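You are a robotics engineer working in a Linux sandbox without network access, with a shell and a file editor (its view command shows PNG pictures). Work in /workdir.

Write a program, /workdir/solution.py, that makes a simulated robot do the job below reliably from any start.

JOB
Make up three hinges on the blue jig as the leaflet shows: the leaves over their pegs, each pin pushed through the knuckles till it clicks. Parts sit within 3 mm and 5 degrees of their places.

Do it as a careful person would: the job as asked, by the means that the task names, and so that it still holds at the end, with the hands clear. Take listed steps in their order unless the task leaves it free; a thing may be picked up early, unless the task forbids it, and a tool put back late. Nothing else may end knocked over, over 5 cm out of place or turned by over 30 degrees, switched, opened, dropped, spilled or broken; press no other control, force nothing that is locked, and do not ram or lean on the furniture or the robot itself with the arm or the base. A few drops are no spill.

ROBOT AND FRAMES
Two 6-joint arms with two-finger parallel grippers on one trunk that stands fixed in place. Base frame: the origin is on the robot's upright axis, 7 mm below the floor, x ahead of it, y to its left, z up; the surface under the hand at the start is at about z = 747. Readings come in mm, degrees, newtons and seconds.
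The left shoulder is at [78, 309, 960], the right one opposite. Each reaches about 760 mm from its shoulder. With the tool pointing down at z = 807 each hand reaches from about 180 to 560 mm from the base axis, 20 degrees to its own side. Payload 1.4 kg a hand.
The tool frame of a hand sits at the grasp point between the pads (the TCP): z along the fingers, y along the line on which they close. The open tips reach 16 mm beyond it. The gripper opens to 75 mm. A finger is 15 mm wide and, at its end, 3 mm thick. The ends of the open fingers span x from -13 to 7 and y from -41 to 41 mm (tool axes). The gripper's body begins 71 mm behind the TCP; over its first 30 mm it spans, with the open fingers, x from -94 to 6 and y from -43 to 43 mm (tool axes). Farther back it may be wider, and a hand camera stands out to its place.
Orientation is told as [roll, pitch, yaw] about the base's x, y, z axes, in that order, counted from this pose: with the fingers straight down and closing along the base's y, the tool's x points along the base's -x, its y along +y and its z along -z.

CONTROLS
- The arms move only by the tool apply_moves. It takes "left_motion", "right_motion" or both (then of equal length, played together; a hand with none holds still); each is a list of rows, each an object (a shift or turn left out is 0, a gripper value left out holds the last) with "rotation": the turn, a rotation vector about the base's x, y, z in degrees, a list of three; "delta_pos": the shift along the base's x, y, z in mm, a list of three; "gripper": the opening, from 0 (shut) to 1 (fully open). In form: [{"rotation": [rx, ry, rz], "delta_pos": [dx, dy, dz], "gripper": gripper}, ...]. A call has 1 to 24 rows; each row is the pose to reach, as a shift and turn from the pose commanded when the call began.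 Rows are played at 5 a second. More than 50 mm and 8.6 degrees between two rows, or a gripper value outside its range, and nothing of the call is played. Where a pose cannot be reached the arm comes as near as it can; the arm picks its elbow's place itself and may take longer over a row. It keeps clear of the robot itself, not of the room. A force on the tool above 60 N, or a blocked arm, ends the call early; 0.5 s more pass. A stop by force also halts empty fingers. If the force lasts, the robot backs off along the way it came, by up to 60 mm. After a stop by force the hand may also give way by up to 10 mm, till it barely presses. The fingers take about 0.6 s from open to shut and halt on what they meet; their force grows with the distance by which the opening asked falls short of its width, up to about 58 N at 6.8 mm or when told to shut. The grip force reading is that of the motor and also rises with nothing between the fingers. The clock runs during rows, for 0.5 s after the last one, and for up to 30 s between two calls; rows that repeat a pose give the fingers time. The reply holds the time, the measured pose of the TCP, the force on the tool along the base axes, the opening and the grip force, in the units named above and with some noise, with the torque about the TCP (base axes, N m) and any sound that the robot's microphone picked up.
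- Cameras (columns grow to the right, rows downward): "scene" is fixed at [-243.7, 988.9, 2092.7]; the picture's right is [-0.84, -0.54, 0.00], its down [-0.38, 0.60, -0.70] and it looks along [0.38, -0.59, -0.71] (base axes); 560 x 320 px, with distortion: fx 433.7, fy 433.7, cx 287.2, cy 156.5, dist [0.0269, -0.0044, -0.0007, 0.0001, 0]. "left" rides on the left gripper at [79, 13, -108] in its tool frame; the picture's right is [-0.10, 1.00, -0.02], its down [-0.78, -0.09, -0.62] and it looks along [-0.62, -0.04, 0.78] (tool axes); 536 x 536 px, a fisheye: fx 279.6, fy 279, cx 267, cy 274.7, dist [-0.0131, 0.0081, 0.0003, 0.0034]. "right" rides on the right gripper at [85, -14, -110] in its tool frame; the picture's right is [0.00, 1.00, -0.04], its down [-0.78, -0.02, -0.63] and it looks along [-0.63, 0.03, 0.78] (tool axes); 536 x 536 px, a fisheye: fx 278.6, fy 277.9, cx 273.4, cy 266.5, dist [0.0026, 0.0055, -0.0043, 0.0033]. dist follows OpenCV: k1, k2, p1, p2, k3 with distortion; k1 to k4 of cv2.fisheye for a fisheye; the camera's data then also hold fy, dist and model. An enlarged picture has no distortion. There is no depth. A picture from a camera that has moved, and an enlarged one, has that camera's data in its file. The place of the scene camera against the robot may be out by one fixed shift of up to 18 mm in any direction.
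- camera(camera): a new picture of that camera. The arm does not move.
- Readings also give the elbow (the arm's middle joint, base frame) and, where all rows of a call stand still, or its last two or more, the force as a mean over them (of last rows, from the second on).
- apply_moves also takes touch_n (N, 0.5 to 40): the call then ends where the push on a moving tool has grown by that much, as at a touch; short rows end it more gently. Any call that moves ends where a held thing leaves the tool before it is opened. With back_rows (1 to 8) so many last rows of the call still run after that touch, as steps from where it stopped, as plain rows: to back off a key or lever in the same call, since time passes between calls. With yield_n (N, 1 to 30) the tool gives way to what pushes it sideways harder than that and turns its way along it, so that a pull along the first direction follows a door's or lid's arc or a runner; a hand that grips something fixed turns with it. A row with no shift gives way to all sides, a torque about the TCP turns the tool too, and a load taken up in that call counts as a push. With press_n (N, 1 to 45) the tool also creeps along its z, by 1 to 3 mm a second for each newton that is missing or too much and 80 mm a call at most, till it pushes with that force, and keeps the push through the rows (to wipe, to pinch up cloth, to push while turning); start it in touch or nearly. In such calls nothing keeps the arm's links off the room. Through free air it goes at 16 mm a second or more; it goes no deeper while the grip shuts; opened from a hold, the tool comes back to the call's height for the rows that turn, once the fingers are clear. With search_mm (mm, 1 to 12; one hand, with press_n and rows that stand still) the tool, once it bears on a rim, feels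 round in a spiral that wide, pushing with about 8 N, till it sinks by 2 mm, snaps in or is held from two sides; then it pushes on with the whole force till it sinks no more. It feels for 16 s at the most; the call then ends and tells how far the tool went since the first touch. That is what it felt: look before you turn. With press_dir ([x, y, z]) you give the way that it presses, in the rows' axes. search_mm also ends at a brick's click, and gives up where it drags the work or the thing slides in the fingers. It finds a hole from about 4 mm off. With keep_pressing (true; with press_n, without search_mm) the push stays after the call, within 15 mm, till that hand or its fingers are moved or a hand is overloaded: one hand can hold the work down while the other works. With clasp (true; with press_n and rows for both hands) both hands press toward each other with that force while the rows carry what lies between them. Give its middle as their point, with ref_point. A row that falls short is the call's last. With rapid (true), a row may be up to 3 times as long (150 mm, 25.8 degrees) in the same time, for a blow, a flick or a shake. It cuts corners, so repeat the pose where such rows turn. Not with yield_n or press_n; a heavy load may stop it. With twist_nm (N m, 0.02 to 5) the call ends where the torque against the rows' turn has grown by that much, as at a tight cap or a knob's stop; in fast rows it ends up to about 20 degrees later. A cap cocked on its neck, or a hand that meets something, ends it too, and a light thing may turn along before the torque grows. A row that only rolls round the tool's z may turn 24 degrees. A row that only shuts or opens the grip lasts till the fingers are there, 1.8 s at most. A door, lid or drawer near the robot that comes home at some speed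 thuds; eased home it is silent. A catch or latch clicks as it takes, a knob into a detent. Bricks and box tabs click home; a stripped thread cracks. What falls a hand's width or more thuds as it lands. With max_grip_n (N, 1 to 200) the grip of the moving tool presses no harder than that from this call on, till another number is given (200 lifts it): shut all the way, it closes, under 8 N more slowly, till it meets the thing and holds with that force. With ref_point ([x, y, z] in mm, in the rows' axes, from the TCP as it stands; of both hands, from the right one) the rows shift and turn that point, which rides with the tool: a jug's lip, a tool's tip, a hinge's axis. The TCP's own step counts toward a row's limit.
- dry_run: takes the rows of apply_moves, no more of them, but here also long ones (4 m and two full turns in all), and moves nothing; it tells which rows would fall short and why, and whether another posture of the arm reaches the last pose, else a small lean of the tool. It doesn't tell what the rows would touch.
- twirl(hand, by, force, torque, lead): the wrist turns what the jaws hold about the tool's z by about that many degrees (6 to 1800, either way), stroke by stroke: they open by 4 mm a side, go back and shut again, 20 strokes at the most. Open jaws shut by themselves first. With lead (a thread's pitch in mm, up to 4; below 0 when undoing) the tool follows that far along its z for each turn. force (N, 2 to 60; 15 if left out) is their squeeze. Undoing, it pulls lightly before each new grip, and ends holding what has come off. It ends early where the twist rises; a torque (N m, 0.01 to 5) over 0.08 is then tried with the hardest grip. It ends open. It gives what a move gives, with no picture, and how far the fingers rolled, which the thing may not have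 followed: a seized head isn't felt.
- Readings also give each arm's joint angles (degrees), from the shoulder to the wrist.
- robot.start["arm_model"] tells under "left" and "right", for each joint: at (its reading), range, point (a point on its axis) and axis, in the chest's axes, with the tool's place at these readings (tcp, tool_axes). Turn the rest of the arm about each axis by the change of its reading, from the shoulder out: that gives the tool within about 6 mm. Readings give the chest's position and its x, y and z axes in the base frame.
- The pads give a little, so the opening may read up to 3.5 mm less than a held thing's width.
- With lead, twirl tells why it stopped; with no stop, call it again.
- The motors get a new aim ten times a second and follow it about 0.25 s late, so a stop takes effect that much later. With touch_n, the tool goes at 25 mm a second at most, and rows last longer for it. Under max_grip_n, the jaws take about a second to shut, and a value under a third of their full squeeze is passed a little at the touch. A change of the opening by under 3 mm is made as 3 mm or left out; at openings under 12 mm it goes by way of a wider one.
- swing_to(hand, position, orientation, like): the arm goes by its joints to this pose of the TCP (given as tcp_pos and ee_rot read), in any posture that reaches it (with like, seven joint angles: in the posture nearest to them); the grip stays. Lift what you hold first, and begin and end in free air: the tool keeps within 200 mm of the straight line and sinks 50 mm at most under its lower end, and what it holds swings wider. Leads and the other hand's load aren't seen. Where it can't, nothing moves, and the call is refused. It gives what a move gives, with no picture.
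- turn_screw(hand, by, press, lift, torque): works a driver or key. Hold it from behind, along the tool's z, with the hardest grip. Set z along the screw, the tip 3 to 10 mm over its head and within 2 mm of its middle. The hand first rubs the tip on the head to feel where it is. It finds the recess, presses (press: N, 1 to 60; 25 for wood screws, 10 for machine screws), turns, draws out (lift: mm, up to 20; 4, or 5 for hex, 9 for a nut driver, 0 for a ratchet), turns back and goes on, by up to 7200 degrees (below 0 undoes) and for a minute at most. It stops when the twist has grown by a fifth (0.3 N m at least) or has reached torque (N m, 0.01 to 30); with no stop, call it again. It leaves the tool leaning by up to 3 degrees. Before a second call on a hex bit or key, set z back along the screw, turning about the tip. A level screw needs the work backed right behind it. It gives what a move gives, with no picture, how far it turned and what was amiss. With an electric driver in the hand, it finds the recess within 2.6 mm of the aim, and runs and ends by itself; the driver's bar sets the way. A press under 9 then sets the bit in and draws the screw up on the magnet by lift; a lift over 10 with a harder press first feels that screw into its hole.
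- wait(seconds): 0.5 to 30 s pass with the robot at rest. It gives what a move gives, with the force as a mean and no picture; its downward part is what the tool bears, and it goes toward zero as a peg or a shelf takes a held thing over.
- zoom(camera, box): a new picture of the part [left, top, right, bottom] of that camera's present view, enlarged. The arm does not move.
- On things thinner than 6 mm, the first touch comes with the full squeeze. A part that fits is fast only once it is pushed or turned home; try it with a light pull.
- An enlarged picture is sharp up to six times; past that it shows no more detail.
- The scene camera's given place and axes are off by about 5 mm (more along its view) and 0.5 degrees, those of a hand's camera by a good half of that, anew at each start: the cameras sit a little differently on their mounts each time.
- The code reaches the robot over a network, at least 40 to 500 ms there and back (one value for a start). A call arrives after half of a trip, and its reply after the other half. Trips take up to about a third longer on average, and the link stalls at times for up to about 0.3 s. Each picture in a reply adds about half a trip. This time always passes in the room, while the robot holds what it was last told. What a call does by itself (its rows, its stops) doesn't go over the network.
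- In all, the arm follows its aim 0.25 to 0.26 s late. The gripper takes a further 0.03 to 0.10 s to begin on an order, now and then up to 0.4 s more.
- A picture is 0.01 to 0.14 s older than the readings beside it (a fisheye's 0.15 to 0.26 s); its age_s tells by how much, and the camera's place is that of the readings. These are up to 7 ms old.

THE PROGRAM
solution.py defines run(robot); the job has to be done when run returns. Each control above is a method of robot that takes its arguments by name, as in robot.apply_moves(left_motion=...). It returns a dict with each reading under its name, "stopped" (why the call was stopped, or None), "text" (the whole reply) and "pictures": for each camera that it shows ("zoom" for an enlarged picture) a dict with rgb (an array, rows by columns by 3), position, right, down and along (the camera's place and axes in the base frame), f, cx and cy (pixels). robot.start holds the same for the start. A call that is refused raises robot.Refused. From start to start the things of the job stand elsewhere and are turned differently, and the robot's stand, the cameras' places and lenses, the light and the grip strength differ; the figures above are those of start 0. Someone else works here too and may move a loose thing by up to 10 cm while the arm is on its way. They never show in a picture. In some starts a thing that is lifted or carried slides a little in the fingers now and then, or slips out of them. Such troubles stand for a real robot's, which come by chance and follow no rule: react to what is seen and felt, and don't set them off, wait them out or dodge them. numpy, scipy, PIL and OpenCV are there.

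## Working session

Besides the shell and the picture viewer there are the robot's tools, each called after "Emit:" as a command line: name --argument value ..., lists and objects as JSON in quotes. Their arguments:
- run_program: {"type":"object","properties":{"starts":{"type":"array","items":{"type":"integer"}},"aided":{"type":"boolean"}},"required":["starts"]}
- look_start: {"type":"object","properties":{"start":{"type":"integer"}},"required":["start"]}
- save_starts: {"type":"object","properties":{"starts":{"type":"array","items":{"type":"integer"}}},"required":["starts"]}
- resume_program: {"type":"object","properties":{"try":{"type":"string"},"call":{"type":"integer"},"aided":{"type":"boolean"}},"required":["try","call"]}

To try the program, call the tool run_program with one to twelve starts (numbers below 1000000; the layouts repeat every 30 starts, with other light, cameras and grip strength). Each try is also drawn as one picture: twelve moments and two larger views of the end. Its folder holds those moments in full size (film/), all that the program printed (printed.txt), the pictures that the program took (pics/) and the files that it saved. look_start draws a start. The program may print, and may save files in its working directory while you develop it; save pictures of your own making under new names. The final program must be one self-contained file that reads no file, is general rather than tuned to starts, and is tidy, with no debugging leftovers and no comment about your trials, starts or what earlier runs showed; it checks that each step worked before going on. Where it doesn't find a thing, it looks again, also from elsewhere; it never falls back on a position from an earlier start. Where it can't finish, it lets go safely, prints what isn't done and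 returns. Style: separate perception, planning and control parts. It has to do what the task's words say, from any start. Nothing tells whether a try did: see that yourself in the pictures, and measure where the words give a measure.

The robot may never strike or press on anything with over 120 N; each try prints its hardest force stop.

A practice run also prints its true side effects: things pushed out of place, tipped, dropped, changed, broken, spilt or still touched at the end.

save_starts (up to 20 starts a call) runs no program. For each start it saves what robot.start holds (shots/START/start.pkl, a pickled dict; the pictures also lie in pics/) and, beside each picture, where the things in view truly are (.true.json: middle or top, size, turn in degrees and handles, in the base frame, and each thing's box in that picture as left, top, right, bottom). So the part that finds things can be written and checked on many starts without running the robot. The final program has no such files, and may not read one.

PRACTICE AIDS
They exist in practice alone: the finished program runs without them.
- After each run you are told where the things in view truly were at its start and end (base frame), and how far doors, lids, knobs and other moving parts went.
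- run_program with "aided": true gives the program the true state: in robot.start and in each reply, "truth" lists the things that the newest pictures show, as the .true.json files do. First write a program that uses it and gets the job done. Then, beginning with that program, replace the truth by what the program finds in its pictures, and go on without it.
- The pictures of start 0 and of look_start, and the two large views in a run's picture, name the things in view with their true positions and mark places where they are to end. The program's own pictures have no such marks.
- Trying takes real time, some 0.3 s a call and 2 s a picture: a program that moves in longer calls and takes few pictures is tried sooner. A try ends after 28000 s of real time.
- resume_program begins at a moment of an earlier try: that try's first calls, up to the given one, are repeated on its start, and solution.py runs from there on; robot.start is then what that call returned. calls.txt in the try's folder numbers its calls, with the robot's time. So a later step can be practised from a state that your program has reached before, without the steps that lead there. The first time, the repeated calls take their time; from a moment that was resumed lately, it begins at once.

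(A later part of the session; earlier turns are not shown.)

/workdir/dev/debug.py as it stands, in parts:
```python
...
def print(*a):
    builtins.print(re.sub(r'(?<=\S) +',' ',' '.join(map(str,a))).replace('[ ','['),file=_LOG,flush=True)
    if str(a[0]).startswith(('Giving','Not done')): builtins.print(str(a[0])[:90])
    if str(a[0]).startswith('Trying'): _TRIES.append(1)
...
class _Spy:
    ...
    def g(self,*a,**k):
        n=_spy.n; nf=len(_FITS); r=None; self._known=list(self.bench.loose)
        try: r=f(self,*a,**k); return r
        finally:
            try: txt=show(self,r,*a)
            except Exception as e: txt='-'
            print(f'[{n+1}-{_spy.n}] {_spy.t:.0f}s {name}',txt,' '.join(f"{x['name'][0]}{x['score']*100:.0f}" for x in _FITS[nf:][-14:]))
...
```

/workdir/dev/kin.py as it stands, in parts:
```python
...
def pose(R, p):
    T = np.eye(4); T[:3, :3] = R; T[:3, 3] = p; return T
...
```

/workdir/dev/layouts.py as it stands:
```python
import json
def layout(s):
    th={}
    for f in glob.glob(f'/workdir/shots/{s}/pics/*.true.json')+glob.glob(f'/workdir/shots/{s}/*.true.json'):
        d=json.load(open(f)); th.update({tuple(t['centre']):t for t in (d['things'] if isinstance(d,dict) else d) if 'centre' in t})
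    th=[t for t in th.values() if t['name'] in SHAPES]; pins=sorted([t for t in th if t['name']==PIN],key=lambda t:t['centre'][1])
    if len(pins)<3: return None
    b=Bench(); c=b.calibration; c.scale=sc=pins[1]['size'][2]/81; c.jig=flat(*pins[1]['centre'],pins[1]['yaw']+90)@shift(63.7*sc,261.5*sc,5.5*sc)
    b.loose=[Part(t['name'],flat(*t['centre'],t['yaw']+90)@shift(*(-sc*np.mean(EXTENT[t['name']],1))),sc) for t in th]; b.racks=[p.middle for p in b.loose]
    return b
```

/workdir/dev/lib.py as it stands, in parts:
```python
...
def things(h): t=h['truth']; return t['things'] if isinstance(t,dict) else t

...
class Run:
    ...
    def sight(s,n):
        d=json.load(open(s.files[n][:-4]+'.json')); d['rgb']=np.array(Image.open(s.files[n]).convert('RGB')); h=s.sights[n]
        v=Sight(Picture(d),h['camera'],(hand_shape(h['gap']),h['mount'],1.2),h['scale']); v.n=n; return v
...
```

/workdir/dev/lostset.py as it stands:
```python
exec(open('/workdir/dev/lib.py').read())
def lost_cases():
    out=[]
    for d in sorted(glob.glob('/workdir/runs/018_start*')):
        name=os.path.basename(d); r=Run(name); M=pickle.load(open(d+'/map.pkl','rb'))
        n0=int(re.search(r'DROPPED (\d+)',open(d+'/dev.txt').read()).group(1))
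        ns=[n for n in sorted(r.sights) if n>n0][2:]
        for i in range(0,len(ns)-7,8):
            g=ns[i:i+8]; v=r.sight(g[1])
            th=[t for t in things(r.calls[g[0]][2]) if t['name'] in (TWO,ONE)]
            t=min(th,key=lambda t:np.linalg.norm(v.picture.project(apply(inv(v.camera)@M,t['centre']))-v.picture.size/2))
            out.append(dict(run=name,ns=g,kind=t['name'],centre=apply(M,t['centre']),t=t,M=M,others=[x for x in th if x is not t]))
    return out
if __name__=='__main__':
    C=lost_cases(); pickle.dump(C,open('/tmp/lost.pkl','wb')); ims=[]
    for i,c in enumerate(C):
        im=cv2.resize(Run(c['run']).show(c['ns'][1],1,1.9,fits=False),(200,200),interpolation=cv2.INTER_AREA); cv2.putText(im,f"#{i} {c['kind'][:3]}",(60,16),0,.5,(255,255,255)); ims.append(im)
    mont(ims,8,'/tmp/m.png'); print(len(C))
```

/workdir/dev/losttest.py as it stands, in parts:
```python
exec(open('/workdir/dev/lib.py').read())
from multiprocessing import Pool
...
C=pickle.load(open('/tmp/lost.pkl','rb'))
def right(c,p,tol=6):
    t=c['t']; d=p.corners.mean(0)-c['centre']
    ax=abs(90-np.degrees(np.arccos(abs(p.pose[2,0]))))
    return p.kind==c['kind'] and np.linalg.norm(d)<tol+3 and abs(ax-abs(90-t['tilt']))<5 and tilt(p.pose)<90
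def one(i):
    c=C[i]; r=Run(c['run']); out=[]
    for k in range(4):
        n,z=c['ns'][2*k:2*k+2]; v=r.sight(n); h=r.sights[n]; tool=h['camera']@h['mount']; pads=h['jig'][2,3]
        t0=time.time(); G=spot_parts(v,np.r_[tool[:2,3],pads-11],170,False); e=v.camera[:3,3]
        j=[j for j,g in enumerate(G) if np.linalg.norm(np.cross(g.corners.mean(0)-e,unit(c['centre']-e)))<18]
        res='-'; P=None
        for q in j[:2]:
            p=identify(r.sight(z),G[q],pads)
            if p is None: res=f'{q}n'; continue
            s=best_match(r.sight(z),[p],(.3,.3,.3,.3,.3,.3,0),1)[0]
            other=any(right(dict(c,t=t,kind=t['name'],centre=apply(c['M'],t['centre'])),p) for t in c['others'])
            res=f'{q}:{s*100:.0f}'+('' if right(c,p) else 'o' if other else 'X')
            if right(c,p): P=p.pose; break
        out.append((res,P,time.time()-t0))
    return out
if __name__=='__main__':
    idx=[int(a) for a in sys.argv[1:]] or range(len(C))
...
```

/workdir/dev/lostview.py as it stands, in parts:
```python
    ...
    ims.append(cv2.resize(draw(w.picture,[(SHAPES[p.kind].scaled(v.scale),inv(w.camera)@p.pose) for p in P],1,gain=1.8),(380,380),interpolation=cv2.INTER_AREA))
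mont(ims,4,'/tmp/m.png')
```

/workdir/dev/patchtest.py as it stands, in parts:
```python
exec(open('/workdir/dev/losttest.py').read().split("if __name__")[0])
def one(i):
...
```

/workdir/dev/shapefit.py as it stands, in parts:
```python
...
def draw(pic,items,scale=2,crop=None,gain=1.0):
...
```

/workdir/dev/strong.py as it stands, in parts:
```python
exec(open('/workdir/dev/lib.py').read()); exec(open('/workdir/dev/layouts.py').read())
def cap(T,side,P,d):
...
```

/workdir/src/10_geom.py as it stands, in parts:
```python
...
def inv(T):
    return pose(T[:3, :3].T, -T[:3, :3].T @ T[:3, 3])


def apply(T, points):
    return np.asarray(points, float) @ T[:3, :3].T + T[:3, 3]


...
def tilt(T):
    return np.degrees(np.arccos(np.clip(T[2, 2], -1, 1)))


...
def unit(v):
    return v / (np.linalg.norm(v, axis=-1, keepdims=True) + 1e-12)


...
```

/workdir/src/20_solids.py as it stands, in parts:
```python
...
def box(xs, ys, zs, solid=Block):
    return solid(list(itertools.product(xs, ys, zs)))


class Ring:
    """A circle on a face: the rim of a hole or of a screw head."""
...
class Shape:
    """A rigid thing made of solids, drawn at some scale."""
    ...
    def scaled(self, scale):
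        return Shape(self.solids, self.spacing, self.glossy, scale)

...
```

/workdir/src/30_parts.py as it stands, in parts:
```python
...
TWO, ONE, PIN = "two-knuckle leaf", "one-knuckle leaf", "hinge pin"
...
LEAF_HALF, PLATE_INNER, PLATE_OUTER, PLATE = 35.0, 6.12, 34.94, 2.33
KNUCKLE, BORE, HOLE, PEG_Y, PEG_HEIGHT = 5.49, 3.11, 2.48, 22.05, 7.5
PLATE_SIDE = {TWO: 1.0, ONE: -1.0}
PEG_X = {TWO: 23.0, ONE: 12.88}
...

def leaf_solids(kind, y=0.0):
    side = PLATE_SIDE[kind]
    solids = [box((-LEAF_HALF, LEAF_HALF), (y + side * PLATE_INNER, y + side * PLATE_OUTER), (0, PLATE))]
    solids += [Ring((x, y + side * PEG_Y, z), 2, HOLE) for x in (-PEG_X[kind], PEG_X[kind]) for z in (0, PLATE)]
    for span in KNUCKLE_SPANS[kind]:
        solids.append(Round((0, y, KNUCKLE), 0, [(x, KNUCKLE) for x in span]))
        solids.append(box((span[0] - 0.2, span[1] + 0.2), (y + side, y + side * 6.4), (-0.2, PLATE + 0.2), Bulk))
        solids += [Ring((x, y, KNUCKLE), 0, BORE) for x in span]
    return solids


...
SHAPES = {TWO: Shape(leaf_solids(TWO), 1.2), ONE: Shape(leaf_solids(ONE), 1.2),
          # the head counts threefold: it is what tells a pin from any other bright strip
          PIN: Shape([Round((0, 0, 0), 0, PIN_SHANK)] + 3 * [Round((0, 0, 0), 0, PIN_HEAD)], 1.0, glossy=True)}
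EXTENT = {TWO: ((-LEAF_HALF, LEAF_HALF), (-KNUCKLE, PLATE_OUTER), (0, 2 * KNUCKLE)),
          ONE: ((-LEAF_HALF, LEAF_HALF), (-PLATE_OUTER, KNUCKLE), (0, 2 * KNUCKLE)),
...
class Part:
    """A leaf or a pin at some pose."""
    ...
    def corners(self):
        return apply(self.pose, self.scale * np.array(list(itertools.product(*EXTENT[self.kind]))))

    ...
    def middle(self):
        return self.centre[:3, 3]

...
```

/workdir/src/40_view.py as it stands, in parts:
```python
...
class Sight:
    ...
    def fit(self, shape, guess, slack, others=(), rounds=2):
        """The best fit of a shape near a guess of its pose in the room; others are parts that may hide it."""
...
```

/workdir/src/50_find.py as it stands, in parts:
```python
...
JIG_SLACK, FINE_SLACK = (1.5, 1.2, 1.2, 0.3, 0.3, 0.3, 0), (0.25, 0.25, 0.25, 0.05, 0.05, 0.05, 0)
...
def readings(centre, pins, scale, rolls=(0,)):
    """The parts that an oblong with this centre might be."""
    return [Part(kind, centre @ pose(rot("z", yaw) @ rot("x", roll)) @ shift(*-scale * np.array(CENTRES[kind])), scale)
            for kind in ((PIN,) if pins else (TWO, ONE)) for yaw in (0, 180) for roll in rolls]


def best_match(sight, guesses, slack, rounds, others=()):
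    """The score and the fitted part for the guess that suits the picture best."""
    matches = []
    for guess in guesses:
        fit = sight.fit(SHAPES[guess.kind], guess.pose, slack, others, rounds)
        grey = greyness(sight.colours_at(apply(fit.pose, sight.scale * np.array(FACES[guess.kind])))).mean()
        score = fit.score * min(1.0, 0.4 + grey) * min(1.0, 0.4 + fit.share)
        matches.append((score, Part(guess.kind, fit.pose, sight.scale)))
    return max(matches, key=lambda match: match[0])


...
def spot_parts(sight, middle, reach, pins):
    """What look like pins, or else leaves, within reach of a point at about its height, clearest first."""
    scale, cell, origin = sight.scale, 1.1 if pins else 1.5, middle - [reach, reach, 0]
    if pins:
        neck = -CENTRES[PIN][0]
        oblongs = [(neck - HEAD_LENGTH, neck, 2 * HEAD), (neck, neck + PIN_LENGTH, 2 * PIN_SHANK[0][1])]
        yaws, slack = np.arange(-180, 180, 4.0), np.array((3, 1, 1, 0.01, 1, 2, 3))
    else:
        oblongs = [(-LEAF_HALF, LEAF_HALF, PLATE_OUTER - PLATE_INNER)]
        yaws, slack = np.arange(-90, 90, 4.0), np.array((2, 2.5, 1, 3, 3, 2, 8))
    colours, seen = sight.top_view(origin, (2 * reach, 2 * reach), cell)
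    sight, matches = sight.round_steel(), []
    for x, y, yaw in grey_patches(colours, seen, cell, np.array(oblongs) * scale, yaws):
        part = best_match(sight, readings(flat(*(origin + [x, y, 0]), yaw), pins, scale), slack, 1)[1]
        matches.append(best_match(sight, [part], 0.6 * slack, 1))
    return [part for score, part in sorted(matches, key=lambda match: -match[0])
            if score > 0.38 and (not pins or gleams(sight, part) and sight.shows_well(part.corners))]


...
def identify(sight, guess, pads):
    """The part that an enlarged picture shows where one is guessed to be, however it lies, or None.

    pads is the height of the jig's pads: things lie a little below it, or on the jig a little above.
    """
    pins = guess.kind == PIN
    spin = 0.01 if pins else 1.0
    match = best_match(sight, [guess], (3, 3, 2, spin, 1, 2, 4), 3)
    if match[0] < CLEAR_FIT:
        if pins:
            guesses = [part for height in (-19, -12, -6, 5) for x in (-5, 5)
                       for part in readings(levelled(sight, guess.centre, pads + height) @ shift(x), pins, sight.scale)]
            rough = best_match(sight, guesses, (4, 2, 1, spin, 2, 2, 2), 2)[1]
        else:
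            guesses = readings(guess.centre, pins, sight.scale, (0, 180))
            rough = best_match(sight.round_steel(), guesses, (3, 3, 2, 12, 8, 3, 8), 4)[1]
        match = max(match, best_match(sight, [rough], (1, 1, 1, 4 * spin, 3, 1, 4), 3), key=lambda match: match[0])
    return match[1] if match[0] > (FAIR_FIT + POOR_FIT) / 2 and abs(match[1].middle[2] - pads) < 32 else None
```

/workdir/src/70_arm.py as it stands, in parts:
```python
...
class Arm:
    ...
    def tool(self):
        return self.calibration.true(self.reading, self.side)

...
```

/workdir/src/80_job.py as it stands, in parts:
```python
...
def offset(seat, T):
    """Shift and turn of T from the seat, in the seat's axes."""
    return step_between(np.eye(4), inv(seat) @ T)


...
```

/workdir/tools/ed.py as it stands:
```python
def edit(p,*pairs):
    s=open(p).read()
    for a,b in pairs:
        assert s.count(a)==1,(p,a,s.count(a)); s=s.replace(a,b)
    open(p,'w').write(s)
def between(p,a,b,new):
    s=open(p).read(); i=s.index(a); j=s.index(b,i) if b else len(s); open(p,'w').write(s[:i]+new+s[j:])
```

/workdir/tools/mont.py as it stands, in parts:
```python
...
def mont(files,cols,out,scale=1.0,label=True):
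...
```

```bash
cd /workdir && python - <<'EOF'
exec(open('tools/ed.py').read())
edit('dev/lostset.py',("            out.append(dict(run","            t=max([x for x in th if np.linalg.norm(np.subtract(x['centre'],t['centre']))<36 and x['centre'][2]>t['centre'][2]+2]+[t],key=lambda x:x['centre'][2])\n            out.append(dict(run"))
edit('src/50_find.py',("guesses = readings(guess.centre, pins, sight.scale, (0, 180))","guesses = readings(guess.centre, pins, sight.scale, (-30, 0, 30, 155, 205))"),
("np.array((2, 2.5, 1, 3, 3, 2, 8))","np.array((2, 2.5, 1, 8, 5, 2, 8))"))
edit('dev/losttest.py',("G=spot_parts(v,np.r_[tool[:2,3],pads-11],170,False)","G=spot_parts(v,np.r_[tool[:2,3],pads+(-11 if c['centre'][2]<pads+3 else 6)],170,False)"),
(" and tilt(p.pose)<90"," and (tilt(p.pose)<90)!=(c['run']=='018_start47' and c['ns']==C[38]['ns'])"))
EOF
python dev/lostset.py; time python dev/losttest.py
```

```text
46
16 two 1:80    1:68    0:69    -       [ 21. 102.  12.  -9.   0.   2.]
19 one 1:72    1:78    -       2:73    [  18. -197.  -15.    0.  -17.   -3.]
35 one -       0:85    0:75    0:75    [ 18. -79.   7. -11.   1.   6.]
181 of 184 wrong 0 t 2.9517300867516063
real	4m36.466s
user	9m0.009s
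sys	0m3.589s
```

```bash
cd /workdir && cat > dev/phantom.py <<'EOF'
exec(open('/workdir/dev/lib.py').read()); exec(open('/workdir/dev/layouts.py').read())
from multiprocessing import Pool
np.set_printoptions(precision=0,suppress=True,linewidth=200)
def cases():
    out=[]
    for d in sorted(glob.glob('/workdir/runs/016_start*'))+['/workdir/runs/015_start4']:
        name=os.path.basename(d); r=Run(name); J=layout(int(name[9:])).calibration.jig; cnt={}
        for m in re.finditer(r'\[(\d+)-(\d+)\] \d+s scan',open(d+'/dev.txt').read()):
            for n in range(int(m.group(1))+1,int(m.group(2))+1):
                fs=[f for f in r.fits if f['n']==n]
                if not fs or fs[0]['name']==PIN or n<66: continue
                h=r.sights[n]; g=Part(fs[0]['name'],fs[0]['guess'],h['scale']); key=tuple((g.middle[:2]//25).astype(int)); cnt[key]=cnt.get(key,0)+1
                if cnt[key]<=1: out.append((name,n,g.kind,g.pose,[(t['name'],apply(h['jig']@inv(J),t['centre']),t) for t in things(r.calls[int(m.group(1))][2]) if t['name'] in (TWO,ONE)]))
    return out
def one(c):
    name,n,kind,T,th=c; r=Run(name); v=r.sight(n); h=r.sights[n]
    p=identify(v,Part(kind,T,v.scale),h['jig'][2,3])
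    if not p: return None
    s=best_match(v,[p],(.3,.3,.3,.3,.3,.3,0),1)[0]; z=p.corners[:,2]
    ok=any(k==p.kind and np.linalg.norm(p.corners.mean(0)-c)<13 and abs(abs(90-t['tilt'])-np.degrees(np.arcsin(abs(p.pose[2,0]))))<6 for k,c,t in th)
    return s,ok,p.kind,p.pose,offset(h['jig'],p.pose)
if __name__=='__main__':
    Cs=cases(); print(len(Cs)); R=Pool(2).map(one,Cs,1); ims=[]
    for c,o in sorted([(c,o) for c,o in zip(Cs,R) if o],key=lambda x:x[1][0]):
        if o[0]<.72 or not o[1]:
            print(c[0],c[1],round(o[0],2),o[1],o[2][:3],o[4]); v=Run(c[0]).sight(c[1])
            im=cv2.resize(draw(v.picture,[(SHAPES[o[2]].scaled(v.scale),inv(v.camera)@o[3])],1,gain=1.8),(300,300),interpolation=cv2.INTER_AREA); cv2.putText(im,f'{c[0][9:]}:{c[1]} {o[0]:.2f}',(4,16),0,.5,(255,255,0)); ims.append(im)
    print(sum(o is not None and o[1] for o in R),'true'); mont(ims[-20:],5,'/tmp/m.png')
EOF
time python dev/phantom.py
```

```text
137
016_start16 293 0.55 False one [ 135. -148.  -20.  -10.  163.  -36.]
016_start1 210 0.57 False two [158. -46.   4.   7.  -5.  16.]
016_start1 154 0.58 False two [  -0. -101.    0.    0.  -30.  177.]
016_start11 1272 0.59 False one [142. -19. -17.  23.  26.  85.]
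016_start15 991 0.6 False two [  -1. -100.    0.    0.   20.  179.]
016_start6 162 0.61 False one [ 115. -103.   -4.   28.   31.   72.]
016_start11 93 0.62 False one [ 180.  120.  -17.    9.   13. -167.]
016_start11 138 0.62 False two [ 36.  72.   3.   3. -71. 160.]
016_start6 107 0.63 False one [  2.  57. -10.  47.  -4.  11.]
016_start15 989 0.66 True two [  7. -64.  -5. -17.  -0.   0.]
016_start1 225 0.66 False one [ 122. -236.    3.   26.   28.   95.]
016_start1 222 0.67 False one [ 127. -151.   -1.  112. -100.  -32.]
016_start6 437 0.68 False one [118. 144.   3.  32.  27.  86.]
016_start6 303 0.68 False one [106.  -7.   8.  31.  27.  85.]
016_start11 108 0.68 False one [124. -14.  -2.  31.  28.  98.]
016_start6 416 0.68 False one [ 113. -108.   -4.   30.   29.   80.]
016_start12 151 0.69 True two [ -0. 181. -14. 175. -35.   0.]
016_start15 651 0.69 False one [-43.  98. -14.  36.  34.  89.]
016_start11 191 0.69 True two [  20. -307.  -23.    1.    3.  174.]
016_start15 630 0.7 True two [  6. -65.  -5. -17.   0.  -0.]
016_start15 636 0.8 False one [ 156. -198.  -25.  -15.   14.  -92.]
016_start6 88 0.8 False one [172.  37. -38. -25.  29. -89.]
016_start15 838 0.81 False one [ 165. -200.  -31.  -19.   19.  -88.]
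36 true
real	4m56.834s
user	9m6.138s
sys	0m33.583s
```

View /tmp/m.png

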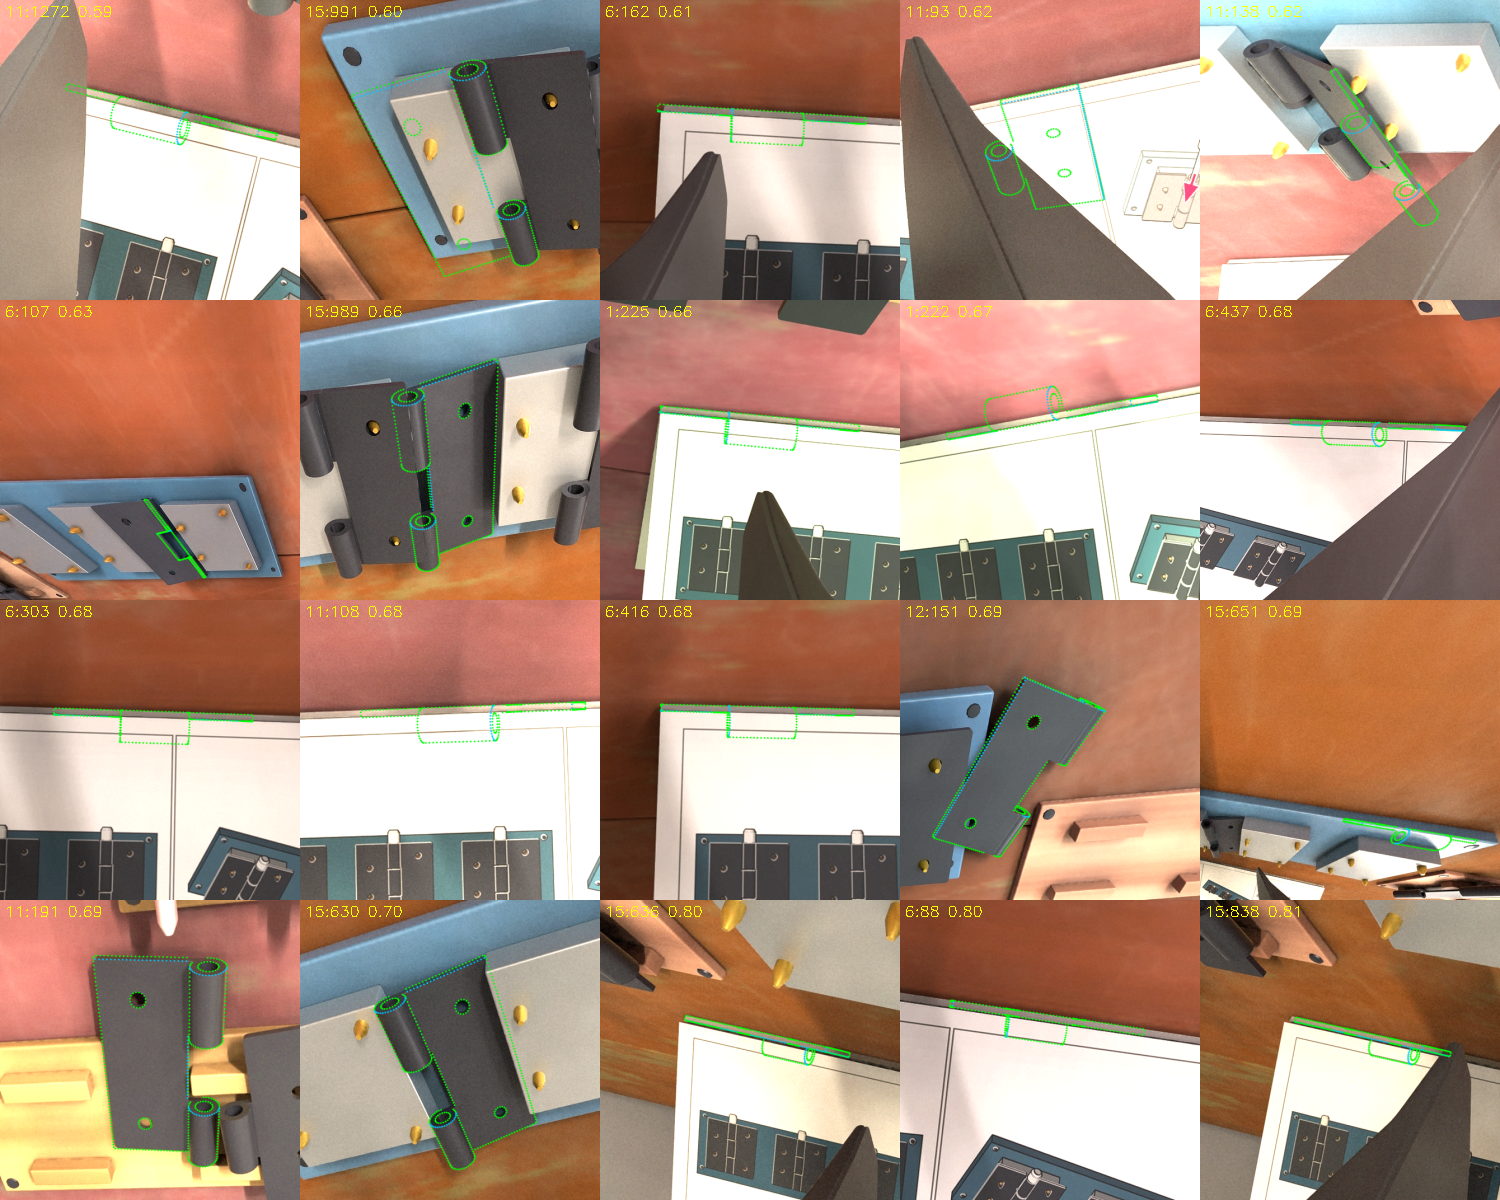

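```bash
cd /workdir && python - <<'EOF'
exec(open('tools/ed.py').read())
edit('src/30_parts.py',("""def leaf_solids(kind, y=0.0):
""","""def holes(kind, y=0.0):
    return [Ring((x, y + PLATE_SIDE[kind] * PEG_Y, z), 2, HOLE) for x in (-PEG_X[kind], PEG_X[kind]) for z in (0, PLATE)]


def plate(kind, y=0.0, solid=Block):
    return box((-LEAF_HALF, LEAF_HALF), y + PLATE_SIDE[kind] * np.array([PLATE_INNER, PLATE_OUTER]), (0, PLATE), solid)


def leaf_solids(kind, y=0.0):
"""),
("""    side = PLATE_SIDE[kind]
    solids = [box((-LEAF_HALF, LEAF_HALF), (y + side * PLATE_INNER, y + side * PLATE_OUTER), (0, PLATE))]
    solids += [Ring((x, y + side * PEG_Y, z), 2, HOLE) for x in (-PEG_X[kind], PEG_X[kind]) for z in (0, PLATE)]
""","""    side, solids = PLATE_SIDE[kind], [plate(kind, y)] + holes(kind, y)
"""),
("EXTENT = {","HOLES = {kind: Shape([plate(kind, solid=Bulk)] + holes(kind), 0.6) for kind in (TWO, ONE)}\nEXTENT = {"))
edit('src/50_find.py',("""        score = fit.score * min(1.0, 0.4 + grey) * min(1.0, 0.4 + fit.share)
""","""        facing = 1.0 if guess.kind == PIN else abs(unit(apply(inv(fit.pose), sight.camera[:3, 3]))[2])
        score = fit.score * min(1.0, 0.4 + grey) * min(1.0, 0.4 + fit.share) * min(1.0, 0.4 + 2 * facing)
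"""))
edit('dev/phantom.py',("    return s,ok,p.kind,p.pose,offset(h['jig'],p.pose)","    return s,ok,p.kind,p.pose,np.r_[offset(h['jig'],p.pose),100*v.fit(HOLES[p.kind],p.pose,FINE_SLACK,(),1).score]"),("o[0]<.72 or not o[1]","o[0]<.72 or not o[1] or o[4][-1]<70"))
edit('dev/losttest.py',("            res=f'{q}:{s*100:.0f}'","            hs=r.sight(z).fit(HOLES[p.kind],p.pose,FINE_SLACK,(),1).score\n            if hs<.65: print('holes',i,k,round(s,2),round(hs,2))\n            res=f'{q}:{s*100:.0f}'"))
EOF
(python dev/phantom.py; python dev/losttest.py) > /tmp/o.txt 2>&1 &
sleep 570; cat /tmp/o.txt
```

```text
137
016_start16 293 0.55 False one [ 135. -148.  -20.  -10.  163.  -36.   17.]
016_start1 210 0.57 False two [158. -46.   4.   7.  -5.  16.   0.]
016_start1 154 0.58 False two [  -0. -101.    0.    0.  -30.  177.    6.]
016_start15 991 0.6 False two [  -1. -100.    0.    0.   20.  179.   11.]
016_start6 416 0.6 False two [ 137. -111.  -25.  -18.   18.  -94.    1.]
016_start11 93 0.62 False one [ 180.  120.  -17.    9.   13. -167.    4.]
016_start15 989 0.66 True two [  7. -64.  -5. -17.  -0.   0.  97.]
016_start12 151 0.69 True two [ -0. 181. -14. 175. -35.   0.  92.]
016_start11 191 0.69 True two [  20. -307.  -23.    1.    3.  174.   76.]
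016_start15 630 0.7 True two [  6. -65.  -5. -17.   0.  -0.  93.]
016_start11 988 0.83 True two [ -4. -99.  -3.  -0.   0.   0.  50.]
016_start1 213 0.84 True two [  -1. -102.   -0.   -0.    0.    0.   51.]
36 true
```

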